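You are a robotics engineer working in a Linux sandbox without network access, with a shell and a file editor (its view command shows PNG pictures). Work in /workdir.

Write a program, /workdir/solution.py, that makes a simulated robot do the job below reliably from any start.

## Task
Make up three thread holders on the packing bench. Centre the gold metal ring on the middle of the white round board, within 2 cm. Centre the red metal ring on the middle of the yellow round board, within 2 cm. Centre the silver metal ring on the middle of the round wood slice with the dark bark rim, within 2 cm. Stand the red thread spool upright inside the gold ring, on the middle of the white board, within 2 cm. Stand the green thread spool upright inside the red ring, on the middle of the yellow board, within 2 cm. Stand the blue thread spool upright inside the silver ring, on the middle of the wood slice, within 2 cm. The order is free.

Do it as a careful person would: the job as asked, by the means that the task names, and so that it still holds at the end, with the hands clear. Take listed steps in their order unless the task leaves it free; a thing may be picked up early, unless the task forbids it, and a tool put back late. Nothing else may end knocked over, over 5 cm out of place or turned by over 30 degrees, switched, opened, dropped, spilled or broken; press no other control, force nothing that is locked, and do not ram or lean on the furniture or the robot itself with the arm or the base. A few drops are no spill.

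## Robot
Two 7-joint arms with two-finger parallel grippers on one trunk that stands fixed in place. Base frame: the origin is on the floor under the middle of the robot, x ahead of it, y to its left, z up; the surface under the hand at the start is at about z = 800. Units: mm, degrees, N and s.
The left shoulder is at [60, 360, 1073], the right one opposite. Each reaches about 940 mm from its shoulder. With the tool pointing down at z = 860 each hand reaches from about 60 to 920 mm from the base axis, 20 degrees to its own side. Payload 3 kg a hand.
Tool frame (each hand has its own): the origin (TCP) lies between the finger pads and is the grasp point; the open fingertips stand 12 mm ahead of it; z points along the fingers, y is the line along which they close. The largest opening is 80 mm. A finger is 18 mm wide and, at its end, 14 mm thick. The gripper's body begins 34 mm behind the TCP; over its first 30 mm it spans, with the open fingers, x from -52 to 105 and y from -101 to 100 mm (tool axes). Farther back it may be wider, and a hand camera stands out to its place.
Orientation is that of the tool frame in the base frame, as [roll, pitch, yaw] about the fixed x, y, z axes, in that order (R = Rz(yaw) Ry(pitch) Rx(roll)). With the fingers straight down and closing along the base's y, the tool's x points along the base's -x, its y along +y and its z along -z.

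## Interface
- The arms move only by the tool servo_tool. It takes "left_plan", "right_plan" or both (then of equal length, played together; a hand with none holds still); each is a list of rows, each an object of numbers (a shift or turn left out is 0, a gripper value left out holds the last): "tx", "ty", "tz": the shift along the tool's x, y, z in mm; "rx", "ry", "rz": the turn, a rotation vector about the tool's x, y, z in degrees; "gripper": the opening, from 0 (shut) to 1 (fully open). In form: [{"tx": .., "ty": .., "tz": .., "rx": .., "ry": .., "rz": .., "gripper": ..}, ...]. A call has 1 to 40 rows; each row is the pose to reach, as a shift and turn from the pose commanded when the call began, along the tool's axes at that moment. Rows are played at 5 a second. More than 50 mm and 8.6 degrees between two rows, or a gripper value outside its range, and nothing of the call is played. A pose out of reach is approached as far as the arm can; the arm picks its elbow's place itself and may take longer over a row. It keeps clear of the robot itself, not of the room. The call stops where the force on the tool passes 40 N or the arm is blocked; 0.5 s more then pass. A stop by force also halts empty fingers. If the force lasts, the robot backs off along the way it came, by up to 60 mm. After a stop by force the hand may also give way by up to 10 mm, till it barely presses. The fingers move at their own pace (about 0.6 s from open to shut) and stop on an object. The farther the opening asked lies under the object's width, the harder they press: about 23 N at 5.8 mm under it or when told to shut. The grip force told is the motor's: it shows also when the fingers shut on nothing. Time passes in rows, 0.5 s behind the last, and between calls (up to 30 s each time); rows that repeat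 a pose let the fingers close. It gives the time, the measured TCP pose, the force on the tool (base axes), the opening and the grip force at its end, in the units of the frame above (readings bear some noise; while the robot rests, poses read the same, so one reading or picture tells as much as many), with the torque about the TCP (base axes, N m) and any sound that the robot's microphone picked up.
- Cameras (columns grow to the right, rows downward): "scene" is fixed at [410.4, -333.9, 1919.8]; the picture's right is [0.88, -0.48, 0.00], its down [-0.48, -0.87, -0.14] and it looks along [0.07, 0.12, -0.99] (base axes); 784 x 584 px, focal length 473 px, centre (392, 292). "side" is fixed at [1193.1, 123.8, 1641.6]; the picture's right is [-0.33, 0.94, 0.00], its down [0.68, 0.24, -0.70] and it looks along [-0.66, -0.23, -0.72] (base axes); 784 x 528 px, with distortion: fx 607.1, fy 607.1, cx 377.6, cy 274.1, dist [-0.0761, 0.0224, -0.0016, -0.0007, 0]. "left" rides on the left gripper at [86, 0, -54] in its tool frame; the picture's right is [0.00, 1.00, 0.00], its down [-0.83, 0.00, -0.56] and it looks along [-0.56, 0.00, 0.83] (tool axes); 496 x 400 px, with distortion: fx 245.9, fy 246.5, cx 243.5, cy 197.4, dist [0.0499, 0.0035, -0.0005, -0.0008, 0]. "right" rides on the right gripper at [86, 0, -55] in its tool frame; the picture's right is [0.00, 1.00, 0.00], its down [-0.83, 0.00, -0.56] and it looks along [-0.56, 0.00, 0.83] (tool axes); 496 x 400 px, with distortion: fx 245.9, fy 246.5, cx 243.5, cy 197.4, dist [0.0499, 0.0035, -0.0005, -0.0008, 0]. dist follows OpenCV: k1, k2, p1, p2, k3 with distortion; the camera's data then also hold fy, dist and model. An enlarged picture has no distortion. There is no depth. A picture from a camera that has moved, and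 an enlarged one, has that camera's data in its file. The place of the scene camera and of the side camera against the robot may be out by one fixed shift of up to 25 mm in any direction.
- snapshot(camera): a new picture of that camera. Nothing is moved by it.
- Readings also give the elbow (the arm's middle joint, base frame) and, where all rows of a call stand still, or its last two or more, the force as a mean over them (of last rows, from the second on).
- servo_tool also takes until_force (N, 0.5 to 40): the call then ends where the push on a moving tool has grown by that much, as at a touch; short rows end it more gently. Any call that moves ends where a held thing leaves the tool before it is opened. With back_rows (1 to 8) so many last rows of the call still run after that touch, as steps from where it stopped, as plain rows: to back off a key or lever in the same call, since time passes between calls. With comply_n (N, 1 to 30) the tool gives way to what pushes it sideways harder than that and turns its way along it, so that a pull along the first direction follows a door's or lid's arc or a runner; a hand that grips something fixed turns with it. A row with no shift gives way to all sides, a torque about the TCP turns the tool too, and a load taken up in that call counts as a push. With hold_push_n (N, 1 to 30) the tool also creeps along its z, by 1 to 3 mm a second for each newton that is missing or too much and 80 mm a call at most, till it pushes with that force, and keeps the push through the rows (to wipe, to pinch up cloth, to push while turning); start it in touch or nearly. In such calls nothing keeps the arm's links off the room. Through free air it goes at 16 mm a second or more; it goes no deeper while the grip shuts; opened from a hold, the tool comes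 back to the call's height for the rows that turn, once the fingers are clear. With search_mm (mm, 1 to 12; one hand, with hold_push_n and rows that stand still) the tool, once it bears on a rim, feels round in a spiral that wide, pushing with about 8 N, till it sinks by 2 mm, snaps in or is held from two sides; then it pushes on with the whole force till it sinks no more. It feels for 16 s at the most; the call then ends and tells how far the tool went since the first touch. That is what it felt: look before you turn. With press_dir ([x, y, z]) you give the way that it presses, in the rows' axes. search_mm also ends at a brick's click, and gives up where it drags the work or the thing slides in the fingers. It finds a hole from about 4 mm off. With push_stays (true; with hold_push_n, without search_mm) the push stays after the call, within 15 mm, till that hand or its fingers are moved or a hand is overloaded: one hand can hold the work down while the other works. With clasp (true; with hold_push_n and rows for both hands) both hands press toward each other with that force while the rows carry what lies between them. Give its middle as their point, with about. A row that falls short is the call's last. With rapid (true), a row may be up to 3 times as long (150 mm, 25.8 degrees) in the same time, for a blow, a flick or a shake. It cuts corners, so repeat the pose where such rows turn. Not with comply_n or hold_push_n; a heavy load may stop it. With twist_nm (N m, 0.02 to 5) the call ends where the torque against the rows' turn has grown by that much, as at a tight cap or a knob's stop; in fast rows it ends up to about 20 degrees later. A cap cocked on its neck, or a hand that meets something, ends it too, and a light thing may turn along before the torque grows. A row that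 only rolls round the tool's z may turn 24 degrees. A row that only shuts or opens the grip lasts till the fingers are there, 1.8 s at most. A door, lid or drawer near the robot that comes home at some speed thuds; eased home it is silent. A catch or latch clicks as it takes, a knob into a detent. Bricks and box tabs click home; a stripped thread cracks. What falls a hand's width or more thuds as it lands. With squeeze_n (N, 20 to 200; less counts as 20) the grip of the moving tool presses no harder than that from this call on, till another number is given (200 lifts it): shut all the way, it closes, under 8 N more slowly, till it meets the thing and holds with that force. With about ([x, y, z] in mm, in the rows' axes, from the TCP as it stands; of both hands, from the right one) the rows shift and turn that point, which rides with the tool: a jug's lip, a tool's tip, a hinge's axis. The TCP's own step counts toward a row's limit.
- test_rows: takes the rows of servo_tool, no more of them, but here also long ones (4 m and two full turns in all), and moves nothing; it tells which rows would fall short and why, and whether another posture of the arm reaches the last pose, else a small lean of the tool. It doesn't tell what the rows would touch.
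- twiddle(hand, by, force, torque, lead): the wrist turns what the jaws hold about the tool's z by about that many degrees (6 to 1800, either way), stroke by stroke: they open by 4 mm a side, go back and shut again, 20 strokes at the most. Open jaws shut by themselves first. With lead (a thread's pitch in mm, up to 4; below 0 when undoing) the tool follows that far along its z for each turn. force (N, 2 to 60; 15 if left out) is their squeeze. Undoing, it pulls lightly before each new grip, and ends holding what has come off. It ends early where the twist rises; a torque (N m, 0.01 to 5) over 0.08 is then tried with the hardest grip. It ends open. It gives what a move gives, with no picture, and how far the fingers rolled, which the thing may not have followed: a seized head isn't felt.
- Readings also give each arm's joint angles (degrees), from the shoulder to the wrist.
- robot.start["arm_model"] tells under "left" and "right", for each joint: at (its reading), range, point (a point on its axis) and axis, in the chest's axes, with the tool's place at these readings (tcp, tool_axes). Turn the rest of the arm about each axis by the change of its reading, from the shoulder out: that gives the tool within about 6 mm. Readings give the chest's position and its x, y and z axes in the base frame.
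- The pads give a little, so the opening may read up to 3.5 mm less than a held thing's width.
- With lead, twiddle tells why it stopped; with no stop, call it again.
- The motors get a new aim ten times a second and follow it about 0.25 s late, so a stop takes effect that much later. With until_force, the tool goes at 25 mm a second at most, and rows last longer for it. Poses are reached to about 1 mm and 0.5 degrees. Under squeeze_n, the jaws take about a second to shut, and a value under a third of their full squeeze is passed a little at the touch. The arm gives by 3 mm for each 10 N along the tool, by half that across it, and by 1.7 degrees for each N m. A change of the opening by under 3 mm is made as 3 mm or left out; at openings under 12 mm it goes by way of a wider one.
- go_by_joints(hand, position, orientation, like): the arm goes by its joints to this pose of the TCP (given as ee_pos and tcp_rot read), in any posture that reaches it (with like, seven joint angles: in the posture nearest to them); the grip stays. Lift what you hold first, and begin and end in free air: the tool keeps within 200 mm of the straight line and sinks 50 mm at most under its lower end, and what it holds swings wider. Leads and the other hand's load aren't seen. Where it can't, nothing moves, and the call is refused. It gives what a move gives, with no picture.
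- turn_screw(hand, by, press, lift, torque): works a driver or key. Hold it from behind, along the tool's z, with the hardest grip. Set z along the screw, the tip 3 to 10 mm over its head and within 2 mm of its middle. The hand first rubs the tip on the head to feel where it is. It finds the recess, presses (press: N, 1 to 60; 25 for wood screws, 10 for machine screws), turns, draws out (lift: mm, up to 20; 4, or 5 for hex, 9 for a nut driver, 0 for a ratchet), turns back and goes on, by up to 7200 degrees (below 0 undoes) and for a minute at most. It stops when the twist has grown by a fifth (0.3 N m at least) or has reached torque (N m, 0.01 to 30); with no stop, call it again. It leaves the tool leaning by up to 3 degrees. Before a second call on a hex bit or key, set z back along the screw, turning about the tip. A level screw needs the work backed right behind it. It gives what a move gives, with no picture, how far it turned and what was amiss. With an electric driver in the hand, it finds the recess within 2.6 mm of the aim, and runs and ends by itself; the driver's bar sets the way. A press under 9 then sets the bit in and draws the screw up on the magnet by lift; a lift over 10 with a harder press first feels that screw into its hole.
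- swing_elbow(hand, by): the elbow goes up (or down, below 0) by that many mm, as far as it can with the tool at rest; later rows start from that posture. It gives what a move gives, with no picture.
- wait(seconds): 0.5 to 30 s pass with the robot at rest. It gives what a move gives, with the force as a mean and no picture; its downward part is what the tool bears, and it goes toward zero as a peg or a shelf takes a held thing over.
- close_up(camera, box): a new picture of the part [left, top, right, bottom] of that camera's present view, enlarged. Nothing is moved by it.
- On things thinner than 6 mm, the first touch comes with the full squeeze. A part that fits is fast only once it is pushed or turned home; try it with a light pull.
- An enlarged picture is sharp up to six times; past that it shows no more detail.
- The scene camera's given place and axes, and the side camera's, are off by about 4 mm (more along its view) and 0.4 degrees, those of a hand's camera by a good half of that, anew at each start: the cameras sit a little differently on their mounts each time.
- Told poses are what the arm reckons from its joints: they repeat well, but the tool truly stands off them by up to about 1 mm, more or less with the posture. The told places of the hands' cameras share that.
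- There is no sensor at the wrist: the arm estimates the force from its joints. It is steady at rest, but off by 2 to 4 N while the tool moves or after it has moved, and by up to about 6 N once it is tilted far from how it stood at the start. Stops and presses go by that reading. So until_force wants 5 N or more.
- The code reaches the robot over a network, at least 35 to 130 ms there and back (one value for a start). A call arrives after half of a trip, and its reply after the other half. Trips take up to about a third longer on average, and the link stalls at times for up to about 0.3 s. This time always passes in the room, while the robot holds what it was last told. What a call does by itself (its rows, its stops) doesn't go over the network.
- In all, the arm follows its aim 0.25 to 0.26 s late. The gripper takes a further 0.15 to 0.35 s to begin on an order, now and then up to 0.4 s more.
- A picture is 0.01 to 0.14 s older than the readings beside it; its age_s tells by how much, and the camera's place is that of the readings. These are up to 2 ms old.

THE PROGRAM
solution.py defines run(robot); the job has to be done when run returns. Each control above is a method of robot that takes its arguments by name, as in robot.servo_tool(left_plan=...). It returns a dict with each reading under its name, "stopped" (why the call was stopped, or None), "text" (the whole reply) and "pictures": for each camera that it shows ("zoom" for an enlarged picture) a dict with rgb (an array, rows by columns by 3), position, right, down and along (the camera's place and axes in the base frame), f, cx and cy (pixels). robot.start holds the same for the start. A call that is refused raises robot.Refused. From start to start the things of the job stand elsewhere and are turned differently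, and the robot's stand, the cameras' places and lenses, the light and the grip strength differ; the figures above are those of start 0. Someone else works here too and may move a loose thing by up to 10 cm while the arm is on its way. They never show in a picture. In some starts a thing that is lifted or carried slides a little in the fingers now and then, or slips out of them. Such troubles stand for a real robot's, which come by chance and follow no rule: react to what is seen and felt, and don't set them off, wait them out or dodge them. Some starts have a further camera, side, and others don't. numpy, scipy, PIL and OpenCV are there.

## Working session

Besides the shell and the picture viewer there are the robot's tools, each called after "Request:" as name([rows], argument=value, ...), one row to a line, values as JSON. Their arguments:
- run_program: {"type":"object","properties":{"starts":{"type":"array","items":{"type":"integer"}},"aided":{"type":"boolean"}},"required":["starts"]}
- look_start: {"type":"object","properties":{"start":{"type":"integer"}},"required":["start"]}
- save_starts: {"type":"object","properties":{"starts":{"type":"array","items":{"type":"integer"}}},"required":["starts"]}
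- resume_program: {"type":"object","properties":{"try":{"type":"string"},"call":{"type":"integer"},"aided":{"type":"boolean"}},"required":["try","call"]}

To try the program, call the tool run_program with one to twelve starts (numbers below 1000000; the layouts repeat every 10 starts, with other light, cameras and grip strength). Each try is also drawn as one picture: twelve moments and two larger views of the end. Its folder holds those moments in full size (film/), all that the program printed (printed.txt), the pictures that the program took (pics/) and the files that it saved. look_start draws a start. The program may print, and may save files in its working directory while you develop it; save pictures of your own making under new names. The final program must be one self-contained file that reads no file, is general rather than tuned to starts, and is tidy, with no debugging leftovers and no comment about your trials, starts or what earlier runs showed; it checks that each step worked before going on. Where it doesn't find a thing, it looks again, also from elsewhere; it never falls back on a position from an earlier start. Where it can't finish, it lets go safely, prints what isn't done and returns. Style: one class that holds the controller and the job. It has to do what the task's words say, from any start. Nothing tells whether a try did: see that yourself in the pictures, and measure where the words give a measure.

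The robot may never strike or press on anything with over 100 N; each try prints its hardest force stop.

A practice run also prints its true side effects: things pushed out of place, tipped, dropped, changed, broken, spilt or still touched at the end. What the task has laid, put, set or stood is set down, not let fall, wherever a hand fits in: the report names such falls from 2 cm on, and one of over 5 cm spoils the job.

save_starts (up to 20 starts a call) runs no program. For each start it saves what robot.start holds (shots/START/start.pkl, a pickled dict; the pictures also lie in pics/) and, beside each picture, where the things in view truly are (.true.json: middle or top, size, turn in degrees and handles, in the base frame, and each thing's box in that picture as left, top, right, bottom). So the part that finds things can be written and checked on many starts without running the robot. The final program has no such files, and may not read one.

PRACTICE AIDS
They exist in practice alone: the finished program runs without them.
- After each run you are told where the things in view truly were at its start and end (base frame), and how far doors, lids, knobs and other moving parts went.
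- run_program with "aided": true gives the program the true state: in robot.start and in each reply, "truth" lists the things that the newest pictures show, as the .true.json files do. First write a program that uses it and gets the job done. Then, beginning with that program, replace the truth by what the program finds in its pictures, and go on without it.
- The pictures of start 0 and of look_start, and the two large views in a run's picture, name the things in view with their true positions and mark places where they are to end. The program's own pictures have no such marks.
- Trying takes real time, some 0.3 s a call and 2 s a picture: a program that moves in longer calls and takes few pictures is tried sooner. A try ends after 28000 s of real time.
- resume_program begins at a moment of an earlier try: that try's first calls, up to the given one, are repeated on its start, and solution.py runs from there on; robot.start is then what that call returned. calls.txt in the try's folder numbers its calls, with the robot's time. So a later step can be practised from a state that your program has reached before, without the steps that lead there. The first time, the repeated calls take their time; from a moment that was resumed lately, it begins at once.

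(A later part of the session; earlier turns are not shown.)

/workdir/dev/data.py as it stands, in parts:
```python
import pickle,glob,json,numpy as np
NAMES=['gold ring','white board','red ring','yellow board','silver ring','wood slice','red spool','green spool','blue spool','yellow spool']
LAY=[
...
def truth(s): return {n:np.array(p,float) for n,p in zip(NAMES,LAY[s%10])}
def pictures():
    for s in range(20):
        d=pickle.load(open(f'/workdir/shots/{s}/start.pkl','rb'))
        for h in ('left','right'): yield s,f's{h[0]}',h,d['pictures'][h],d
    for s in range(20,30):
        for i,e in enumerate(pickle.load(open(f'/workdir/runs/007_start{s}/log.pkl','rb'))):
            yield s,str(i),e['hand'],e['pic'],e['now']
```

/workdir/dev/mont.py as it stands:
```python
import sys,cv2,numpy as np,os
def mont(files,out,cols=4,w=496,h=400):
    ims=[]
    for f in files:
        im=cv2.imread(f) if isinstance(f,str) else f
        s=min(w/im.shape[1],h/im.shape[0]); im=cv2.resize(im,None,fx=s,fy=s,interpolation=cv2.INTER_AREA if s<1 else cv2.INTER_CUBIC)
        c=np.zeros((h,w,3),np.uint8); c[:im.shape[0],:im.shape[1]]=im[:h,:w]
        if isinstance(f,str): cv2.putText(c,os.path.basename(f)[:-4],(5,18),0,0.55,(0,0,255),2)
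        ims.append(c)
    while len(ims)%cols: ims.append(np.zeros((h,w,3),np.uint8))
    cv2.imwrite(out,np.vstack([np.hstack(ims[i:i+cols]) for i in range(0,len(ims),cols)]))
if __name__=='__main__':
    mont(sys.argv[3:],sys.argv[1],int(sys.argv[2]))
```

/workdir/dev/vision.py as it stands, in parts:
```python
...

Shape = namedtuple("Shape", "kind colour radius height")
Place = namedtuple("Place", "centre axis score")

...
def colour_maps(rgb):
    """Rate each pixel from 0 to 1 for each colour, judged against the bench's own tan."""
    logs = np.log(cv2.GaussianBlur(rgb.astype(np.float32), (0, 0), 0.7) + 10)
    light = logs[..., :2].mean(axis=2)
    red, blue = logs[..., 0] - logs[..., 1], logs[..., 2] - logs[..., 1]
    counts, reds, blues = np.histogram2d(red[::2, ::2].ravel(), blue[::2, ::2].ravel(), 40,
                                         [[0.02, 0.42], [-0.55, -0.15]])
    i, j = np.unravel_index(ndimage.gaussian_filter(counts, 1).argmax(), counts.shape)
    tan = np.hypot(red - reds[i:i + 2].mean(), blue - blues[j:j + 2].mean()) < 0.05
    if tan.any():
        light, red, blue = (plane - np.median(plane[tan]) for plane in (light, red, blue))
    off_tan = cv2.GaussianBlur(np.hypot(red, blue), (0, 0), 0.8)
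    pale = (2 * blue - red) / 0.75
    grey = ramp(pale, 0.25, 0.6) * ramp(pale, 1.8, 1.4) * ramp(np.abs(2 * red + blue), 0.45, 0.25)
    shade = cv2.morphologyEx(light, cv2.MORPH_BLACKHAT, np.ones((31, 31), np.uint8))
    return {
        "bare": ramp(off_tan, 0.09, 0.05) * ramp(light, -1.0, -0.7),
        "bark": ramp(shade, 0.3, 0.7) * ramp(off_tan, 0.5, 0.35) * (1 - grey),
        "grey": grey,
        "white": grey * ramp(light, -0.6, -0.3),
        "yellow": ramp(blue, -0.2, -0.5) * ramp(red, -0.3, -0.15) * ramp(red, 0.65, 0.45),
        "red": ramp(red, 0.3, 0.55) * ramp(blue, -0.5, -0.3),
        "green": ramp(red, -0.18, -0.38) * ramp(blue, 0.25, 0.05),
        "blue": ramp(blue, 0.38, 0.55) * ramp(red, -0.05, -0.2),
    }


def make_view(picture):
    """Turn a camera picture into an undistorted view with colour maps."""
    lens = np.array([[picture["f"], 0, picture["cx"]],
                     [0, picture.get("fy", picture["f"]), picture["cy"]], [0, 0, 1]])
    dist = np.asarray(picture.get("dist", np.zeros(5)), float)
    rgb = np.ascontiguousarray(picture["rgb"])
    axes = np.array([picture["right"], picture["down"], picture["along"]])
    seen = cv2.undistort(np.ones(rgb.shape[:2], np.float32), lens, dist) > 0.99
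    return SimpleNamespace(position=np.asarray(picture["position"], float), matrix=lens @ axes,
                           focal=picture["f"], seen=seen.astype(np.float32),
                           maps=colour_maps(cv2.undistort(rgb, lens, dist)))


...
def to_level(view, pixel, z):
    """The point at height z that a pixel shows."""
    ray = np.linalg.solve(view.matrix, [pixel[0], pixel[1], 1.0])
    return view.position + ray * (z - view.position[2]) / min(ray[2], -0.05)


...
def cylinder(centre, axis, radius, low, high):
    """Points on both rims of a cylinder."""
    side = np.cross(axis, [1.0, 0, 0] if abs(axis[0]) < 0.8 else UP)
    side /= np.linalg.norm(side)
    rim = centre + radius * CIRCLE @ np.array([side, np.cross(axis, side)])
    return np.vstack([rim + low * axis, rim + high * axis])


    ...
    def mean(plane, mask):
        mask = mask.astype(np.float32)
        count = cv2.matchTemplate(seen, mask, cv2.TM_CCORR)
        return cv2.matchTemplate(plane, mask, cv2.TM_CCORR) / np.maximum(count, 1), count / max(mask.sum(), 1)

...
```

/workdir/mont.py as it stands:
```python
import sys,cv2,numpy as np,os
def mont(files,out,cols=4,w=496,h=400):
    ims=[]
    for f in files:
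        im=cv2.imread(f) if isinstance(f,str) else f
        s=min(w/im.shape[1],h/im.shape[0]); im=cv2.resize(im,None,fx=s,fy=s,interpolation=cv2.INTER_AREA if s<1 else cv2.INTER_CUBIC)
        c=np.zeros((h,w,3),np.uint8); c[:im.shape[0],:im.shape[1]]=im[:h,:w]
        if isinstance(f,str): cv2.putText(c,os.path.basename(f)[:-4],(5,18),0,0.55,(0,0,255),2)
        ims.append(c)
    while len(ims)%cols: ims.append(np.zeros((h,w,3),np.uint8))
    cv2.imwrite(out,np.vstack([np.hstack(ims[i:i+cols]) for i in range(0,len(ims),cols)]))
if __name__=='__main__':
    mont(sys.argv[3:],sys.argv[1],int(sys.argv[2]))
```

```bash
cd /workdir; cat > core.py <<'E'
"""Make up three thread holders: a ring centred on each board and a spool upright inside each ring.

The hand cameras find the things by sliding sketches of their known shapes over colour maps, and
chart how high everything else on the bench may be. The job is a loop that takes the next thing
that is out of place, moves it, and looks again, until a fresh survey shows all six in place.

Lengths are in mm and angles in degrees, in the base frame. A hand's pose is [x, y, z, yaw, pitch]:
with both angles 0 the fingers point down and the camera is on the robot's side, and a positive
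pitch raises the camera.
"""
from collections import Counter, namedtuple
from types import SimpleNamespace

import cv2
import numpy as np
from scipy import ndimage, sparse
from scipy.sparse.csgraph import dijkstra
from scipy.spatial.transform import Rotation

Shape = namedtuple("Shape", "kind colour radius height")
Place = namedtuple("Place", "centre axis score")

THINGS = {
    "white board": Shape("board", "white", 60.0, 8.0),
    "yellow board": Shape("board", "yellow", 60.0, 8.0),
    "wood slice": Shape("board", "bark", 45.0, 12.0),
    "gold ring": Shape("ring", "yellow", 32.3, 16.0),
    "red ring": Shape("ring", "red", 32.3, 16.0),
    "silver ring": Shape("ring", "grey", 32.3, 16.0),
    "red spool": Shape("spool", "red", 14.8, 42.0),
    "green spool": Shape("spool", "green", 14.8, 42.0),
    "blue spool": Shape("spool", "blue", 14.8, 42.0),
    "yellow spool": Shape("spool", "yellow", 14.8, 42.0),
}
BOARD_OF = {"gold ring": "white board", "red ring": "yellow board", "silver ring": "wood slice",
            "red spool": "white board", "green spool": "yellow board", "blue spool": "wood slice"}
RING_OF = {"red spool": "gold ring", "green spool": "red ring", "blue spool": "silver ring"}
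RING_BORE = 27.0

BENCH_Z = 800.0
TRAVEL_Z = 925.0
SURVEY_Z = 1080.0
SHOULDERS = {"left": np.array([60.0, 360.0]), "right": np.array([60.0, -360.0])}
PARKED = {"left": np.array([450.0, 520.0, SURVEY_Z, 0, 0]), "right": np.array([450.0, -520.0, SURVEY_Z, 0, 0])}
REACH = 785.0
# Each survey: the hands' x and yaw, and the y of the left and the right hand at each station.
SURVEYS = ((540, 0, ((60, -580), (270, -340), (480, -100))),
           (640, 0, ((600, 0), (380, -220), (160, -460), (-20, -700))),
           (620, 50, ((100, -560), (320, -320), (540, -80))))

OPENING = {"ring": 80.0, "spool": 52.0}
GRIP_ABOVE_CENTRE = {"ring": 8.0, "spool": 12.0}
CLEARANCE = 14.0
TOUCH_N = 6.0
TOLERANCE = 13.0
TRIES = 8
SURE, LIKELY = 0.62, 0.45

CELL = 5.0
GRID = np.stack(np.meshgrid(np.arange(340, 1001, CELL), np.arange(-920, 921, CELL), indexing="ij"), axis=-1)
LEVELS = BENCH_Z + np.arange(0, 121, 6.0)
UP = np.array([0.0, 0.0, 1.0])
CIRCLE = np.array([[np.cos(a), np.sin(a)] for a in np.linspace(0, 2 * np.pi, 24, endpoint=False)])


class Setback(Exception):
    """A step did not go as planned; the job looks again and goes on from what it sees."""


# Geometry

def heading(yaw):
    return np.array([np.cos(np.radians(yaw)), np.sin(np.radians(yaw)), 0.0])


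def yaw_of(direction):
    return np.degrees(np.arctan2(direction[1], direction[0]))


def apart(a, b):
    """The level distance between points."""
    return np.linalg.norm(np.asarray(a)[..., :2] - np.asarray(b)[..., :2], axis=-1)


def rotation_of(pose):
    return Rotation.from_euler("ZY", [pose[3], pose[4] + 180], degrees=True)


def at_height(pose, z):
    return np.r_[pose[:2], z, pose[3:]]


def line(start, end, step, rows=1):
    """Poses from start to end, at most step apart and within the arm's turn per row."""
    change = end - start
    rows = max(rows, np.linalg.norm(change[:3]) / step, np.linalg.norm(change[3:]) / 7.5)
    return np.linspace(start, end, int(np.ceil(rows)) + 1)[1:]


def cylinder(centre, axis, radius, low, high):
    """Points on both rims of a cylinder."""
    side = np.cross(axis, [1.0, 0, 0] if abs(axis[0]) < 0.8 else UP)
    side /= np.linalg.norm(side)
    rim = centre + radius * CIRCLE @ np.array([side, np.cross(axis, side)])
    return np.vstack([rim + low * axis, rim + high * axis])


def outline(name, place, margin=0.0):
    half = THINGS[name].height / 2 + margin
    return cylinder(place.centre, place.axis, THINGS[name].radius + margin, -half, half)


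def rest_height(shape, axis):
    """How high a thing's centre is over its lowest point."""
    return shape.height / 2 * abs(axis[2]) + shape.radius * np.linalg.norm(axis[:2])


def is_upright(place):
    return abs(place.axis[2]) > 0.97


def block(xs, ys, zs, spacing=7.0):
    """Points that fill a box."""
    spans = [np.linspace(low, high, int(np.ceil(abs(high - low) / spacing)) + 1) for low, high in (xs, ys, zs)]
    return np.stack(np.meshgrid(*spans), axis=-1).reshape(-1, 3)


def finger_points(opening, side):
    """One finger in the tool frame: its pad, and the link that slants back to the gripper's body."""
    inner = opening / 2
    return [block((-9, 9), (side * inner, side * (inner + 14)), (-10, 12)),
            np.vstack([block((-10, 10), (side * (inner + out), side * (inner + out + 13)), (z, z))
                       for out, z in ((3, -10), (7, -20), (12, -30), (14, -40))])]


def hand_points(opening):
    """The hand in the tool frame: fingers, body, the block opposite the camera, camera and wrist."""
    return np.vstack(finger_points(opening, 1) + finger_points(opening, -1) + [
        block((-22, 22), (-101, 101), (-34, -34)), block((-24, 24), (-101, 101), (-120, -60), 16),
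        block((-52, -28), (-17, 17), (-88, -52), 10), block((30, 80), (-6, 6), (-80, -80)),
        block((78, 98), (-16, 16), (-54, -54)), block((90, 111), (-16, 16), (-72, -72)),
        block((-46, 46), (-46, 46), (-220, -115), 23)])


# Pictures

def ramp(values, zero, one):
    return np.clip((values - zero) / (one - zero), 0, 1).astype(np.float32)


def colour_maps(rgb):
    """Rate each pixel from 0 to 1 for each colour, judged against the bench's own tan."""
    logs = np.log(cv2.GaussianBlur(rgb.astype(np.float32), (0, 0), 0.7) + 10)
    light = logs[..., :2].mean(axis=2)
    red, blue = logs[..., 0] - logs[..., 1], logs[..., 2] - logs[..., 1]
    counts, reds, blues = np.histogram2d(red[::2, ::2].ravel(), blue[::2, ::2].ravel(), 40,
                                         [[0.02, 0.42], [-0.55, -0.15]])
    i, j = np.unravel_index(ndimage.gaussian_filter(counts, 1).argmax(), counts.shape)
    tan = np.hypot(red - reds[i:i + 2].mean(), blue - blues[j:j + 2].mean()) < 0.05
    if tan.any():
        light, red, blue = (plane - np.median(plane[tan]) for plane in (light, red, blue))
    off_tan = cv2.GaussianBlur(np.hypot(red, blue), (0, 0), 0.8)
    pale = (2 * blue - red) / 0.75
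    grey = ramp(pale, 0.25, 0.6) * ramp(pale, 1.8, 1.4) * ramp(np.abs(2 * red + blue), 0.45, 0.25)
    shade = cv2.morphologyEx(light, cv2.MORPH_BLACKHAT, np.ones((31, 31), np.uint8))
    return {
        "bare": ramp(off_tan, 0.09, 0.05) * ramp(light, -1.0, -0.7),
        "bark": ramp(shade, 0.3, 0.7) * ramp(off_tan, 0.5, 0.35) * (1 - grey),
        "grey": grey,
        "white": grey * ramp(light, -0.6, -0.3),
        "yellow": ramp(blue, -0.2, -0.5) * ramp(red, -0.3, -0.15) * ramp(red, 0.65, 0.45),
        "red": ramp(red, 0.3, 0.55) * ramp(blue, -0.5, -0.3),
        "green": ramp(red, -0.18, -0.38) * ramp(blue, 0.25, 0.05),
        "blue": ramp(blue, 0.38, 0.55) * ramp(red, -0.05, -0.2),
    }


def make_view(picture, correction):
    """An undistorted picture as colour maps, with its projection and a mask of the pixels that count."""
    lens = np.array([[picture["f"], 0, picture["cx"]],
                     [0, picture.get("fy", picture["f"]), picture["cy"]], [0, 0, 1]])
    dist = np.asarray(picture.get("dist", np.zeros(5)), float)
    rgb = np.ascontiguousarray(picture["rgb"])
    seen = cv2.undistort(np.ones(rgb.shape[:2], np.float32), lens, dist) > 0.99
    return SimpleNamespace(position=picture["position"] + correction, focal=picture["f"],
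                           matrix=lens @ np.array([picture["right"], picture["down"], picture["along"]]),
                           seen=seen.astype(np.float32), maps=colour_maps(cv2.undistort(rgb, lens, dist)))


def to_pixels(view, points):
    rays = (points - view.position) @ view.matrix.T
    return rays[..., :2] / np.maximum(rays[..., 2:], 1.0)


def to_level(view, pixel, z):
    """The point at height z that a pixel shows."""
    ray = np.linalg.solve(view.matrix, [pixel[0], pixel[1], 1.0])
    return view.position + ray * (z - view.position[2]) / min(ray[2], -0.05)


def paint(canvas, pixels, value):
    """Fill the convex hull of the pixels."""
    hull = cv2.convexHull(np.round(np.clip(pixels, -2000, 2000) * 8).astype(np.int32))
    cv2.fillConvexPoly(canvas, hull, value, cv2.LINE_8, 3)
    return canvas


def sketch(view, shape, centre, axis):
    """How a thing would look there: its patch's corner and a (colour, part, surround) for each part."""
    radius, half = shape.radius, shape.height / 2
    axis = axis if axis @ (view.position - centre) > 0 else -axis
    depth = view.matrix[2] @ (centre - view.position)
    if depth < 1.5 * radius:
        return None
    band = int(max(3, round(4 * view.focal / depth)))
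    pixels = to_pixels(view, cylinder(centre, axis, radius, -half, half))
    corner = np.floor(pixels.min(axis=0)).astype(int) - band
    size = np.ceil(pixels.max(axis=0)).astype(int) + band + 1 - corner
    if size.max() > 450 or (corner + size < 0).any() or (corner > view.seen.shape[::-1]).any():
        return None

    def solid(r, low, high):
        rims = to_pixels(view, cylinder(centre, axis, r, low, high))
        return paint(np.zeros(size[::-1], np.uint8), rims - corner, 1) > 0

    def around(mask):
        disc = cv2.getStructuringElement(cv2.MORPH_ELLIPSE, (2 * band + 1, 2 * band + 1))
        return (cv2.dilate(mask.astype(np.uint8), disc) > 0) & ~mask

    if shape.kind == "spool":
        near = solid(radius, half - 3, half)
        thread = solid(radius - 2, 3 - half, half - 3) & ~near
        flanges = near | (solid(radius, -half, 3 - half) & ~thread)
        if thread.sum() < 0.3 * near.sum():
            return None
        return corner, [(shape.colour, thread, around(thread)), ("white", flanges, around(flanges) & thread)]
    body = solid(radius, -half, half)
    if shape.kind == "ring":
        mouth = solid(RING_BORE, half, half)
        wall = body & ~(mouth & solid(RING_BORE, -half, -half))
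        # A silver ring's inner wall mirrors what it lies on.
        return corner, [(shape.colour, body & ~mouth if shape.colour == "grey" else wall, around(wall))]
    if shape.colour == "bark":
        face = solid(radius - 2.5, half, half)
        rim = face & ~solid(radius - 8, half, half)
        return corner, [("bark", body & ~face, around(body) | rim), ("bare", rim, None)]
    return corner, [(shape.colour, body & ~solid(radius - 12, half, half), around(body))]


def match(view, shape, centre, axis, reach, least_share=0.6):
    """Slide a thing's sketch up to reach pixels over the view: the best Place, or None if out of sight."""
    drawn = sketch(view, shape, centre, axis)
    if drawn is None:
        return None
    corner, parts = drawn
    height, width = parts[0][1].shape
    shift = np.array([[1, 0, reach - corner[0]], [0, 1, reach - corner[1]]], float)

    def window(plane):
        return cv2.warpAffine(plane, shift, (width + 2 * reach, height + 2 * reach), flags=cv2.INTER_NEAREST)

    def mean_and_share(plane, mask):
        mask = mask.astype(np.float32)
        count = cv2.matchTemplate(seen, mask, cv2.TM_CCORR)
        return cv2.matchTemplate(plane, mask, cv2.TM_CCORR) / np.maximum(count, 1), count / max(mask.sum(), 1)

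    seen = window(view.seen)
    score, in_sight = 1.0, True
    for colour, part, surround in parts:
        plane = window(view.maps[colour]) * seen
        inside, share = mean_and_share(plane, part)
        outside = 0 if surround is None else mean_and_share(plane, surround)[0]
        score = score * np.clip(inside - outside, 0, 1) ** (1 / len(parts))
        in_sight = in_sight & (share > least_share)
    if not in_sight[reach, reach]:
        return None
    row, column = np.unravel_index((score * in_sight).argmax(), score.shape)
    if score[row, column] * in_sight[row, column] == 0:
        return Place(centre, axis, 0.0)
    pixel = to_pixels(view, centre) + [column - reach, row - reach]
    return Place(to_level(view, pixel, centre[2]), axis, float(score[row, column]))


def best_of(places):
    return max(filter(None, places), key=lambda place: place.score, default=None)


def tipped_axes(shape):
    """The directions of a thing's axis to try when it does not stand level."""
    tilts, yaws = ((90,), range(0, 180, 20)) if shape.kind == "spool" else ((16,), range(0, 360, 60))
    return [np.sin(np.radians(tilt)) * heading(yaw) + np.cos(np.radians(tilt)) * UP
            for tilt in tilts for yaw in yaws]


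# The chart of the bench: grids of heights

def cell_of(points):
    index = np.round((np.asarray(points)[..., :2] - GRID[0, 0]) / CELL).astype(int)
    index = np.clip(index, 0, np.array(GRID.shape[:2]) - 1)
    return index[..., 0], index[..., 1]


def footprint(points):
    return paint(np.zeros(GRID.shape[:2], np.uint8), (points[:, :2] - GRID[0, 0])[:, ::-1] / CELL, 1) > 0


def widen(heights, radius):
    cells = 2 * int(round(radius / CELL)) + 1
    return cv2.dilate(heights, cv2.getStructuringElement(cv2.MORPH_ELLIPSE, (cells, cells)))


def highest_possible(view):
    """For each cell, the lowest level at which the view sees past it to bare bench."""
    bare = cv2.medianBlur(view.maps["bare"], 3) * view.seen
    heights = np.full(GRID.shape[:2], LEVELS[-1], np.float32)
    for z in LEVELS[LEVELS < view.position[2] - 30][::-1]:
        pixels = to_pixels(view, np.dstack([GRID, np.full(GRID.shape[:2], z)])).astype(np.float32)
        heights[cv2.remap(bare, np.clip(pixels, -9, 9999), None, cv2.INTER_LINEAR) > 0.5] = z
    return heights


def overlaps(heights, points, pose):
    """How far each of the tool's points lies under the charted heights at this pose."""
    placed = pose[:3] + rotation_of(pose).apply(points)
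    return heights[cell_of(placed)] - placed[:, 2]


def cheapest_route(costs, start, end):
    """The cheapest way between two points over a grid of costs, as a smooth list of points."""
    index = np.arange(costs.size).reshape(costs.shape)
    edges = [(index[:-1], index[1:], 1), (index[:, :-1], index[:, 1:], 1),
             (index[:-1, :-1], index[1:, 1:], 2 ** 0.5), (index[:-1, 1:], index[1:, :-1], 2 ** 0.5)]
    tails, heads = (np.concatenate([edge[k].ravel() for edge in edges]) for k in (0, 1))
    lengths = np.concatenate([np.full(edge[0].size, edge[2]) for edge in edges])
    weights = lengths * (costs.flat[tails] + costs.flat[heads])
    graph = sparse.csr_matrix((weights, (tails, heads)), shape=(costs.size, costs.size))
    onward = dijkstra(graph, directed=False, indices=index[cell_of(end)], return_predecessors=True)[1]
    cells = [index[cell_of(start)]]
    while onward[cells[-1]] >= 0:
        cells.append(onward[cells[-1]])
    route = np.vstack([[start[:2]] * 3, GRID.reshape(-1, 2)[cells][1:-1], [end[:2]] * 3])
    return ndimage.uniform_filter1d(route, 5, axis=0, mode="nearest")


class ThreadHolderJob:
    """The controller of both arms, what it knows of the bench, and the job."""

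    def __init__(self, robot):
        self.robot = robot
        self.reading = dict(robot.start)
        self.places = {}
        self.feet = {}
        self.camera_errors = {}
        self.clutter = np.full(GRID.shape[:2], LEVELS[-1], np.float32)
        self.from_edge = np.zeros(GRID.shape[:2])
        self.held = None

    # Moving

    def measured(self, hand):
        return (np.array(self.reading[f"{hand}_ee_pos"]),
                Rotation.from_euler("xyz", self.reading[f"{hand}_tcp_rot"], degrees=True))

    def pose(self, hand):
        position, rotation = self.measured(hand)
        x_axis, y_axis, z_axis = rotation.as_matrix().T
        return np.r_[position, yaw_of([y_axis[1], -y_axis[0]]), np.degrees(np.arctan2(x_axis[2], -z_axis[2]))]

    def opening(self, hand):
        return self.reading[f"{hand}_grip_width"]

    def rows(self, hand, path, opening=None):
        position, rotation = self.measured(hand)
        rows = []
        for pose in path:
            turn = (rotation.inv() * rotation_of(pose)).as_rotvec(degrees=True)
            values = np.r_[rotation.inv().apply(pose[:3] - position), turn]
            rows.append(dict(zip(("tx", "ty", "tz", "rx", "ry", "rz"), map(float, values))))
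            if opening is not None:
                rows[-1]["gripper"] = min(opening / 80, 1.0)
        return rows

    def play(self, paths, opening=None, **options):
        """Play equally long paths of one or both hands. True if something stopped them."""
        for first in range(0, max(map(len, paths.values())), 40):
            plans = {f"{hand}_plan": self.rows(hand, path[first:first + 40], opening)
                     for hand, path in paths.items()}
            self.reading.update(self.robot.servo_tool(**plans, **options))
            self.check_grip()
            if self.reading["stopped"]:
                return True
        return False

    def follow(self, paths, opening=None):
        """Play paths through free air and check that the hands arrive."""
        if self.play(paths, opening):
            raise Setback(self.reading["stopped"])
        for hand, path in paths.items():
            if np.linalg.norm(self.pose(hand)[:3] - path[-1][:3]) > 8:
                raise Setback(f"the {hand} hand fell short of its aim")

    def move(self, hand, pose, step=45.0, opening=None):
        self.follow({hand: line(self.pose(hand), pose, step)}, opening)

    def move_both(self, poses):
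        for hand in poses:
            self.rise(hand)
        rows = max(len(line(self.pose(hand), pose, 45)) for hand, pose in poses.items())
        self.follow({hand: line(self.pose(hand), pose, 45, rows) for hand, pose in poses.items()}, 80)

    def rise(self, hand):
        pose = self.pose(hand)
        if pose[2] < TRAVEL_Z - 5:
            self.move(hand, at_height(pose, TRAVEL_Z), 25)

    def travel(self, hand, pose, opening=None):
        """Take an empty hand to a pose high over the bench, with the other hand out of its way."""
        other = "right" if hand == "left" else "left"
        if apart(self.pose(other), PARKED[other]) > 20:
            self.rise(other)
            self.move(other, PARKED[other])
        if apart(self.pose(hand), pose) > 10 or np.abs(self.pose(hand) - pose)[3:].max() > 5:
            self.rise(hand)
        self.move(hand, pose, opening=opening)

    def lower(self, hand, pose, step):
        """Go to a pose by feel. True if the hand met something: it stops twice at the same spot."""
        stop = None
        for _ in range(4):
            if not self.play({hand: line(self.pose(hand), pose, step)}, until_force=TOUCH_N):
                return False
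            here = self.pose(hand)
            if here[2] < pose[2] + 1 or (stop is not None and stop[2] - here[2] < 1.5):
                break
            stop, step = here, min(step, 1.5)
        return True

    def set_opening(self, hand, opening):
        self.play({hand: [self.pose(hand)] * 3}, opening)

    def can_reach(self, hand, path):
        reply = self.robot.test_rows(**{f"{hand}_plan": self.rows(hand, path)})
        return "fall short" not in reply["text"]

    def check_grip(self):
        """Notice a thing that has left the fingers, and note where it went down."""
        held = self.held
        if held and (self.opening(held.hand) < held.width - 6 or "left the tool" in str(self.reading["stopped"])):
            place = self.held_place()
            self.held = None
            self.places[held.name] = place
            self.feet[held.name] = place.centre - place.axis * THINGS[held.name].height / 2
            raise Setback(f"the {held.name} slipped out of the fingers")

    # Seeing

    def photograph(self, hand):
        """A view from a hand's camera, with the fingers masked out."""
        picture = self.robot.snapshot(camera=hand)["pictures"][hand]
        position, rotation = self.measured(hand)
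        view = make_view(picture, -rotation.apply(self.camera_errors.get(hand, np.zeros(3))))
        fingers = np.zeros(view.seen.shape, np.uint8)
        for side in (1, -1):
            for part in finger_points(self.opening(hand), side):
                paint(fingers, to_pixels(view, position + rotation.apply(part)), 1)
        view.seen[cv2.dilate(fingers, np.ones((9, 9), np.uint8)) > 0] = 0
        return view

    def support(self, name, point):
        """The height of what a thing with its centre over this point rests on."""
        shape = THINGS[name]
        tops = [BENCH_Z + THINGS[board].height for board, place in self.places.items()
                if THINGS[board].kind == "board" and apart(place.centre, point) < THINGS[board].radius]
        return BENCH_Z if shape.kind == "board" else max(tops, default=BENCH_Z)

    def resting(self, name, point, axis):
        return np.r_[point[:2], self.support(name, point) + rest_height(THINGS[name], axis)]

    def refine(self, name, view, guess, reach=10):
        """The best fit in one view near a guess, resting on the bench or on a board."""
        shape = THINGS[name]
        found = match(view, shape, self.resting(name, guess.centre, guess.axis), guess.axis, reach)
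        if found is None or found.score < 0.2:
            return found
        z = self.resting(name, found.centre, found.axis)[2]
        found = match(view, shape, to_level(view, to_pixels(view, found.centre), z), found.axis, 4)
        for turn in () if is_upright(guess) else (12, 6, 3, 1.5):
            if found:
                axes = Rotation.from_euler("z", [[-turn], [turn]], degrees=True).apply(found.axis)
                found = best_of([found] + [match(view, shape, found.centre, axis, 4) for axis in axes])
        return found

    def weigh(self, name, views, guess):
        """A guess as all views together bear it out; a look-alike of another height fails in some."""
        fits = [fit for fit in (self.refine(name, view, guess) for view in views) if fit]
        if not fits:
            return None
        scores = np.array([fit.score for fit in fits])
        centre = np.average([fit.centre for fit in fits], axis=0, weights=scores ** 4 + 1e-9)
        return Place(centre, best_of(fits).axis, scores.mean() * (1 if len(fits) >= min(2, len(views)) else 0.85))

    def scan(self, name, view, axes):
        """The few likeliest places of a thing anywhere within reach in one view."""
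        shape = THINGS[name]
        present = cv2.blur(view.maps[shape.colour] * view.seen, (61, 61))
        z = BENCH_Z + rest_height(shape, axes[0])
        fits = []
        for row, column in np.argwhere(present[20::40, 20::40] > 0.01) * 40 + 20:
            centre = to_level(view, (column, row), z)
            if self.from_edge[cell_of(centre)] > -20 and self.stretch(centre) < REACH + 40:
                fits.append(best_of(match(view, shape, centre, axis, 24, 0.4) for axis in axes))
        chosen = []
        for fit in sorted(filter(None, fits), key=lambda fit: -fit.score):
            if fit.score > 0.25 and len(chosen) < 3 and all(apart(fit.centre, c.centre) > 25 for c in chosen):
                chosen.append(self.refine(name, view, fit) or fit)
        return chosen

    def find(self, name, views, within=np.inf):
        """Where the views show a thing: at its last place, else level anywhere, else tipped."""
        shape, last = THINGS[name], self.places.get(name)
        found = last and self.weigh(name, views, last)
        for axes in ([UP],) if shape.kind == "board" else ([UP], tipped_axes(shape)):
            if found and found.score > SURE:
                break
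            guesses = [guess for view in views for guess in self.scan(name, view, axes)
                       if last is None or apart(guess.centre, last.centre) < within]
            found = best_of([found] + [self.weigh(name, views, guess) for guess in guesses])
        if found and found.score > LIKELY and self.stretch(found.centre) < REACH + 40:
            return found
        return None

    def note(self, name, place):
        """Keep a thing's place. A tipped spool's axis is made to point away from where its foot last was."""
        if THINGS[name].kind == "spool":
            if is_upright(place):
                self.feet[name] = place.centre
            elif (place.centre - self.feet.get(name, place.centre))[:2] @ place.axis[:2] < 0:
                place = place._replace(axis=-place.axis)
        self.places[name] = place

    def chart(self, views):
        """Lower the chart of other things wherever the views show bare bench or a known thing."""
        for view in views:
            self.clutter = np.minimum(self.clutter, highest_possible(view))
        self.clutter[self.from_edge < 10] = BENCH_Z
        for name, place in self.places.items():
            self.clutter[footprint(outline(name, place, 8))] = BENCH_Z

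    def survey(self):
        """Look the whole bench over, from further stations if a thing of the job does not show."""
        needed = set(BOARD_OF) | set(BOARD_OF.values())
        views = []
        for x, yaw, stations in SURVEYS:
            for left_y, right_y in stations:
                self.move_both({"left": np.array([x, left_y, SURVEY_Z, yaw, 0]),
                                "right": np.array([x, right_y, SURVEY_Z, -yaw, 0])})
                views += [self.photograph("left"), self.photograph("right")]
            self.clutter = np.min([highest_possible(view) for view in views], axis=0)
            bare = ndimage.binary_opening(self.clutter == BENCH_Z, np.ones((7, 15)))
            edge = ndimage.median_filter(GRID[bare.argmax(axis=0), 0, 0], 151, mode="reflect")
            self.from_edge = GRID[..., 0] - edge
            for name in THINGS:
                found = self.find(name, views)
                if found:
                    self.note(name, found)
                else:
                    self.places.pop(name, None)
            self.chart([])
            if needed <= set(self.places):
                return

    def look(self, hand, *wanted):
        """Take a picture, bring the places of the things in it up to date, and insist on the wanted ones."""
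        view = self.photograph(hand)
        missing = []
        for name, last in list(self.places.items()):
            found = self.refine(name, view, last)
            if (name in wanted or found) and not (found and found.score > SURE):
                found = self.find(name, [view], within=200)
            if found:
                self.note(name, found)
            elif name in wanted:
                missing.append(name)
        self.chart([view])
        if missing:
            raise Setback(f"the {missing[0]} is not where it was")

    def calibrate(self, hand, name):
        """Learn how far the hand's camera is off its told place, from two looks a quarter turn apart."""
        centre = self.places[name].centre
        yaws, sightings = (-45, 45), []
        for yaw in yaws:
            self.travel(hand, np.r_[centre[:2], TRAVEL_Z, yaw, 0])
            self.look(hand, name)
            sightings.append(self.places[name].centre[:2])
        first, second = (rotation_of([0, 0, 0, yaw, 0]).as_matrix()[:2, :2] for yaw in yaws)
        error = np.linalg.solve(first - second, sightings[0] - sightings[1])
        if np.linalg.norm(error) > 11:
            raise Setback(f"the {name} moved between two looks")
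        self.camera_errors[hand] = np.r_[error, 0]

    def held_place(self):
        position, rotation = self.measured(self.held.hand)
        return Place(position + rotation.apply(self.held.offset), rotation.apply(self.held.axis), 1.0)

    def measure_held(self, view):
        """Measure how the held thing has slid and swung between the pads, and mask it out of the view."""
        held, shape = self.held, THINGS[self.held.name]
        position, rotation = self.measured(held.hand)
        place, closing = self.held_place(), rotation.apply([0, 1, 0])
        found = match(view, shape, place.centre, place.axis, 24)
        for drop, swing in ((6, 16), (3, 8), (1.5, 4)) if found else ():
            options = [found]
            for rise in (-drop, 0, drop):
                centre = to_level(view, to_pixels(view, found.centre), found.centre[2] + rise)
                for angle in (-swing, 0, swing):
                    axis = Rotation.from_rotvec(closing * angle, degrees=True).apply(found.axis)
                    options.append(match(view, shape, centre, axis, 10))
            found = best_of(options)
        if found and found.score > LIKELY:
            held.offset = rotation.inv().apply(found.centre - position)
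            held.axis = rotation.inv().apply(found.axis)
        paint(view.seen, to_pixels(view, outline(held.name, self.held_place(), 2)), 0)

    # Planning

    def stretch(self, *points):
        """How far the best placed arm has to reach for all of these points."""
        return min(max(apart(point, shoulder) for point in points) for shoulder in SHOULDERS.values())

    def hand_for(self, *points):
        return min(SHOULDERS, key=lambda hand: max(apart(point, SHOULDERS[hand]) for point in points))

    def heights(self, without, clutter=True):
        """The chart with all known things but one on it."""
        heights = self.clutter.copy() if clutter else np.full_like(self.clutter, BENCH_Z)
        for name, place in self.places.items():
            if name != without:
                points = outline(name, place)
                heights = np.where(footprint(points), np.maximum(heights, points[:, 2].max()), heights)
        return heights.astype(np.float32)

    def crowding(self, name, opening, pose_sets):
        """For each set of poses, a cost for how near the hand comes to other things."""
        heights, points = self.heights(name), hand_points(opening)
        charts = [(widen(heights, margin), weight) for margin, weight in ((5, 1.0), (15, 0.1))]
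        return np.array([sum(weight * np.clip(overlaps(chart, points, pose) + 1, 0, 25).sum()
                             for chart, weight in charts for pose in poses) for poses in pose_sets])

    def grasp_pose(self, name, destination):
        """The pose for an upright hand to take a thing, with the most room here and where it goes."""
        shape, place = THINGS[name], self.places[name]
        if shape.kind == "spool" and not is_upright(place):
            return np.r_[place.centre + 2 * UP, (yaw_of(place.axis) + 90) % 180 - 90, 0]
        above = GRIP_ABOVE_CENTRE[shape.kind] * UP
        yaws = np.arange(-90, 91, 10)
        sets = [[np.r_[point + above, yaw, 0] for point in (place.centre, destination)] for yaw in yaws]
        return sets[np.argmin(self.crowding(name, OPENING[shape.kind], sets) + 0.1 * np.abs(yaws))][0]

    def free_spots(self, name, near, hands):
        """Points on the bare bench that the hands reach, the roomy and near ones first."""
        room = CELL * ndimage.distance_transform_edt((self.heights(name) < BENCH_Z + 3) & (self.from_edge > 10))
        usable = room > THINGS[name].radius + 15
        for hand in hands:
            usable &= apart(GRID, SHOULDERS[hand]) < REACH - 15
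        usable[1::2], usable[:, 1::2] = False, False
        if not usable.any():
            raise Setback(f"there is no free spot for the {name}")
        cost = apart(GRID, near) - 4 * np.minimum(room, THINGS[name].radius + 45)
        return GRID[usable][np.argsort(cost[usable])]

    def goal(self, name):
        """Where a thing's centre belongs: on its board's middle, and for a spool also mid in its ring."""
        centre = self.places[BOARD_OF[name]].centre
        if name in RING_OF:
            centre = 0.25 * centre + 0.75 * self.places[RING_OF[name]].centre
        return self.resting(name, centre, UP)

    def in_place(self, name):
        involved = [name, BOARD_OF[name]] + ([RING_OF[name]] if name in RING_OF else [])
        if not all(thing in self.places for thing in involved):
            return False
        place = self.places[name]
        return is_upright(place) and all(apart(place.centre, self.places[thing].centre) < TOLERANCE
                                         for thing in involved)

    def things_at(self, points, *ignored):
        """The rings and spools of the job that stand within the outline of these points."""
        area = footprint(points)
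        return [name for name in BOARD_OF if name in self.places and name not in ignored
                and (area & footprint(outline(name, self.places[name]))).any()]

    # Handling

    def pick(self, hand, name, plan):
        """Take a thing at the pose that plan() gives, looking at it afresh at each stage of the way down."""
        shape = THINGS[name]
        opening = OPENING[shape.kind]
        if hand not in self.camera_errors:
            self.calibrate(hand, name)
        pose = plan()
        self.travel(hand, np.r_[pose[:2], TRAVEL_Z, pose[3], 0], opening)
        self.confirm(hand, name, 25)
        pose = plan()
        heights = widen(self.heights(None), 10)
        ready = pose[2] + max(overlaps(heights, hand_points(opening), pose).max() + 12, 40)
        if abs(pose[3] - self.pose(hand)[3]) > 15 or pose[4]:
            self.move(hand, at_height(pose, max(ready, TRAVEL_Z)))
        self.move(hand, at_height(pose, ready), 25)
        if not pose[4]:
            pose[:2] += self.confirm(hand, name, 8)
            self.move(hand, at_height(pose, ready))
        if self.lower(hand, pose, 5) and self.pose(hand)[2] > pose[2] + 3:
            raise Setback(f"the hand met something on its way down to the {name}")
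        place = self.places[name]
        if not pose[4]:
            found = match(self.photograph(hand), shape, place.centre, place.axis, 24)
            if found is None or found.score < 0.35:
                raise Setback(f"the {name} is not between the fingers")
        self.set_opening(hand, 0)
        width = self.opening(hand)
        if abs(width - 2 * shape.radius) > 6:
            self.set_opening(hand, opening)
            raise Setback(f"the fingers did not get the {name}")
        position, rotation = self.measured(hand)
        self.held = SimpleNamespace(name=name, hand=hand, width=width, axis=rotation.inv().apply(place.axis),
                                    offset=rotation.inv().apply(place.centre - position) * [1, 0, 1])
        del self.places[name]

    def confirm(self, hand, name, allowed):
        """Look at a thing and tell how far it is off its last place, which may not be much."""
        before = self.places[name]
        self.look(hand, name)
        now = self.places[name]
        if apart(before.centre, now.centre) > allowed or abs(before.axis @ now.axis) < 0.9:
            raise Setback(f"the {name} has moved")
        return (now.centre - before.centre)[:2]

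    def load_points(self):
        """The hand with the held thing, in the tool frame."""
        held, shape = self.held, THINGS[self.held.name]
        half = shape.height / 2
        return np.vstack([hand_points(held.width)] + [cylinder(held.offset, held.axis, r, -half, half)
                                                      for r in np.linspace(0, shape.radius, 5)])

    def pose_to_put(self, centre, yaw, pitch):
        """The hand's pose that has the held thing's centre at this point."""
        return np.r_[centre - rotation_of([0, 0, 0, yaw, pitch]).apply(self.held.offset), yaw, pitch]

    def carry(self, end, headroom=CLEARANCE):
        """Take the held thing to over a pose: low, and around other things, so that a drop does little harm."""
        hand, shape = self.held.hand, THINGS[self.held.name]
        start, heights = self.pose(hand), self.heights(None)
        costs = 1 + 8 * ramp(self.from_edge, 70, 20) + 50 * (apart(GRID, SHOULDERS[hand]) > REACH)
        for margin, weight in ((30, 0.15), (12, 0.3)):
            costs = costs + weight * (widen(heights, shape.radius + margin) - BENCH_Z)
        route = cheapest_route(costs, start, end)
        along = np.r_[0, np.cumsum(apart(route[1:], route[:-1]))]
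        marks = np.linspace(0, along[-1], len(line(start, end, np.inf, along[-1] / 14)) + 1)
        path = np.linspace(start, end, len(marks))
        path[:, :2] = np.transpose([np.interp(marks, along, route[:, k]) for k in (0, 1)])
        heights, points = widen(heights, 8), self.load_points()
        levels = np.array([pose[2] + overlaps(heights, points, pose).max() + CLEARANCE for pose in path])
        levels[-1] += headroom - CLEARANCE
        levels = ndimage.maximum_filter1d(levels, 3)
        path[:, 2] = [np.max(levels - 0.5 * np.abs(marks - mark)) for mark in marks]
        self.follow({hand: np.vstack([line(start, path[0], 10), path[1:]])})

    def aim(self, name):
        """With the thing held over its board, look where the board and the ring now are."""
        hand = self.held.hand
        targets = [BOARD_OF[name]] + ([RING_OF[name]] if name in RING_OF else [])
        for z in (None, TRAVEL_Z):
            if z:
                self.move(hand, at_height(self.pose(hand), z), 15)
            view = self.photograph(hand)
            self.measure_held(view)
            for target in targets:
                last = self.places[target]
                found = match(view, THINGS[target], last.centre, last.axis, 30, 0.25)
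                found = found and match(view, THINGS[target], found.centre, last.axis, 6, 0.25)
                if not (found and found.score > LIKELY):
                    found = z and self.find(target, [view], within=200)
                if not found:
                    break
                self.note(target, found)
            else:
                return
        raise Setback(f"the place for the {name} is not where it was")

    def put(self, point):
        """Set the held thing down by feel with its centre over this point, and let go."""
        held, shape = self.held, THINGS[self.held.name]
        hand, place = held.hand, self.held_place()
        over = self.pose_to_put(np.r_[point[:2], place.centre[2]], *self.pose(hand)[3:])
        self.move(hand, over, 10)
        rest = self.resting(held.name, point, place.axis)
        down = at_height(over, over[2] + rest[2] - place.centre[2])
        self.lower(hand, at_height(down, down[2] - 5), 2.5)
        if self.pose(hand)[2] > down[2] + 10:
            self.move(hand, over, 10)
            raise Setback(f"the {held.name} met something on its way down")
        self.release()

    def release(self):
        """Open the fingers and lift them off."""
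        held, place = self.held, self.held_place()
        self.held = None
        self.places[held.name] = place._replace(axis=UP) if abs(place.axis[2]) > 0.8 else place
        self.feet[held.name] = place.centre - place.axis * THINGS[held.name].height / 2
        self.set_opening(held.hand, OPENING[THINGS[held.name].kind])
        self.withdraw(held.hand)

    def withdraw(self, hand):
        """Take the fingers back along their own length and up, and turn the hand upright."""
        pose = self.pose(hand)
        if abs(pose[4]) > 10:
            back = rotation_of(pose).apply([0, 0, -35]) + 10 * UP
            self.move(hand, pose + np.r_[back, 0, 0], 10)
        self.rise(hand)
        if abs(pose[4]) > 2:
            self.move(hand, np.r_[pose[:2], max(pose[2], TRAVEL_Z), pose[3], 0])

    def move_to_goal(self, name):
        hand = self.hand_for(self.places[name].centre, self.goal(name))
        self.pick(hand, name, lambda: self.grasp_pose(name, self.goal(name)))
        for _ in range(3):
            goal = self.goal(name)
            self.carry(self.pose_to_put(goal, self.pose(hand)[3], 0), 26 if name not in RING_OF else CLEARANCE)
            self.aim(name)
            if name in RING_OF and not self.in_place(RING_OF[name]):
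                raise Setback(f"the {RING_OF[name]} is no longer in place")
            if apart(goal, self.goal(name)) < 12:
                self.put(self.goal(name))
                self.look(hand, name, BOARD_OF[name])
                return
        raise Setback(f"the {BOARD_OF[name]} does not stay put")

    def move_aside(self, name, near, hands=()):
        """Put a thing down on a free spot near a point, where the given hands reach it too."""
        place = self.places[name]
        hand = self.hand_for(place.centre)
        spot = self.resting(name, self.free_spots(name, near, {hand, *hands})[0], place.axis)
        self.pick(hand, name, lambda: self.grasp_pose(name, spot))
        self.carry(self.pose_to_put(spot, self.pose(hand)[3], 0))
        self.put(spot)
        self.look(hand, name)

    def tilted_grasp(self, name, pitch):
        """The pose that takes a lying spool near its top end, with the wrist leaning over that end."""
        place = self.places[name]
        return np.r_[place.centre + 10 * place.axis + 3 * UP, yaw_of(place.axis * np.sign(pitch)), pitch]

    def plan_stand(self, name):
        """A hand, its pitch at the grasp, and the pose at which the spool then stands; or None."""
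        place, points = self.places[name], hand_points(OPENING["spool"])
        heights = widen(self.heights(name), 5)
        hand = self.hand_for(place.centre)
        for pitch, swung in ((-30, 60), (48, -42), (-20, 65)):
            grasp = self.tilted_grasp(name, pitch)
            if abs(grasp[3]) > 125 or overlaps(heights, points, grasp).max() > 0:
                continue
            spots = self.free_spots(name, place.centre, [hand])[:400]
            stands = (np.r_[spot, BENCH_Z + 31, grasp[3], swung] for spot in spots)
            stands = [stand for stand in stands if overlaps(heights, points, stand).max() < -2]
            for stand in stands[:60:20]:
                if self.can_reach(hand, [at_height(grasp, TRAVEL_Z), grasp, at_height(stand, 860), stand]):
                    return hand, pitch, stand
        return None

    def stand_up(self, name):
        """Stand a fallen spool on its foot: take it with a leaning hand and swing that a quarter turn."""
        place = self.places[name]
        hand = self.hand_for(place.centre)
        self.travel(hand, np.r_[place.centre[:2], TRAVEL_Z, 0, 0])
        self.confirm(hand, name, 25)
        plan = self.plan_stand(name)
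        if plan is None:
            self.lay_in_the_open(name)
            return
        hand, pitch, stand = plan
        self.pick(hand, name, lambda: self.tilted_grasp(name, pitch))
        self.carry(np.r_[stand[:4], pitch])
        self.carry(stand)
        self.put(stand)
        self.look(hand, name)

    def lay_in_the_open(self, name):
        """Lay a fallen spool on a free spot, with its top end toward the robot, where a hand can lean."""
        place = self.places[name]
        hand = self.hand_for(place.centre)
        spot = self.resting(name, self.free_spots(name, place.centre, [hand])[0], place.axis)
        self.pick(hand, name, lambda: self.grasp_pose(name, spot))
        self.carry(self.pose_to_put(spot, 0, 0))
        self.put(spot)
        self.look(hand, name)

    def advance(self, name):
        """Bring a thing one step nearer to its place."""
        place, goal = self.places[name], self.goal(name)
        if THINGS[name].kind == "spool" and not is_upright(place):
            rings = [thing for thing in self.things_at(outline(name, place, 4), name) if thing not in RING_OF]
            if rings:
                self.move_aside(rings[0], place.centre)
            else:
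                self.stand_up(name)
            return
        in_the_way = self.things_at(outline(name, Place(goal, UP, 1), 5), name, RING_OF.get(name))
        if in_the_way:
            self.move_aside(in_the_way[0], goal)
        elif self.stretch(place.centre, goal) > REACH:
            self.move_aside(name, (place.centre + goal) / 2, [self.hand_for(goal)])
        else:
            self.move_to_goal(name)

    def recover(self, name):
        """After a setback: empty the hands, lift them clear, and look for the thing nearby."""
        if self.held:
            held = self.held
            spot = self.free_spots(held.name, self.held_place().centre, [held.hand])[0]
            self.carry(self.pose_to_put(np.r_[spot, BENCH_Z], *self.pose(held.hand)[3:]))
            self.put(spot)
        for hand in SHOULDERS:
            self.withdraw(hand)

    # The job

    def next_thing(self, tries):
        """The first ring, or else spool, that is out of place and can be worked on."""
        for name, board in BOARD_OF.items():
            ready = name in self.places and board in self.places and (
                name not in RING_OF or self.in_place(RING_OF[name]))
            if ready and tries[name] < TRIES and not self.in_place(name):
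                return name
        return None

    def work(self):
        tries = Counter()
        surveyed, setback = False, True
        for _ in range(4 * TRIES * len(BOARD_OF)):
            name = self.next_thing(tries)
            try:
                if setback:
                    self.recover(name)
                if setback or not (name or surveyed):
                    self.survey()
                    surveyed, setback = True, False
                elif name:
                    tries[name] += 1
                    surveyed = False
                    self.advance(name)
                else:
                    return
            except (Setback, self.robot.Refused) as trouble:
                print(f"Setback: {trouble}")
                setback = True

    def run(self):
        self.work()
        self.move_both(PARKED)
        undone = [name for name in BOARD_OF if not self.in_place(name)]
        print(f"Not done: {', '.join(undone)}" if undone else "All three thread holders are made up.")


def run(robot):
    ThreadHolderJob(robot).run()
E
cat > dev/hooks.py <<'E'


# ---- development wrapper (not part of the final program) ----
import pickle as _pickle, time as _time
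class _Spy:
    def __init__(self, robot):
        self._r = robot; self.start = robot.start; self.Refused = robot.Refused; self.job = None
        self.n = 0; self.T = []; self.log = []; self._truth(robot.start, 'start')
    def _truth(self, rep, what):
        ts = [t for t in rep.get('truth') or [] if t['name'] in ('wire coil', 'thread spool', 'round board', 'wood slice')]
        held = self.job and self.job.held
        fresh = [t for t in ts if not any(o['name'] == t['name'] and np.linalg.norm(np.subtract(o['centre'], t['centre'])) < 2.5 and abs(o['tilt'] - t['tilt']) < 3 for o in self.T)]
        for t in fresh:
            same = [o for o in self.T if o['name'] == t['name'] and not any(u['name'] == o['name'] and np.linalg.norm(np.subtract(o['centre'], u['centre'])) < 2.5 and abs(o['tilt'] - u['tilt']) < 3 for u in ts)]
            o = min(same, key=lambda o: np.linalg.norm(np.subtract(o['centre'], t['centre'])), default=None)
            full = sum(u['name'] == t['name'] for u in self.T) >= {'wire coil': 3, 'thread spool': 4, 'round board': 2, 'wood slice': 1}[t['name']]
            if o is not None and full:
                self.T.remove(o); rel = ''
                if held and held.hand + '_ee_pos' in rep:
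                    R = Rotation.from_euler('xyz', rep[held.hand + '_tcp_rot'], degrees=True)
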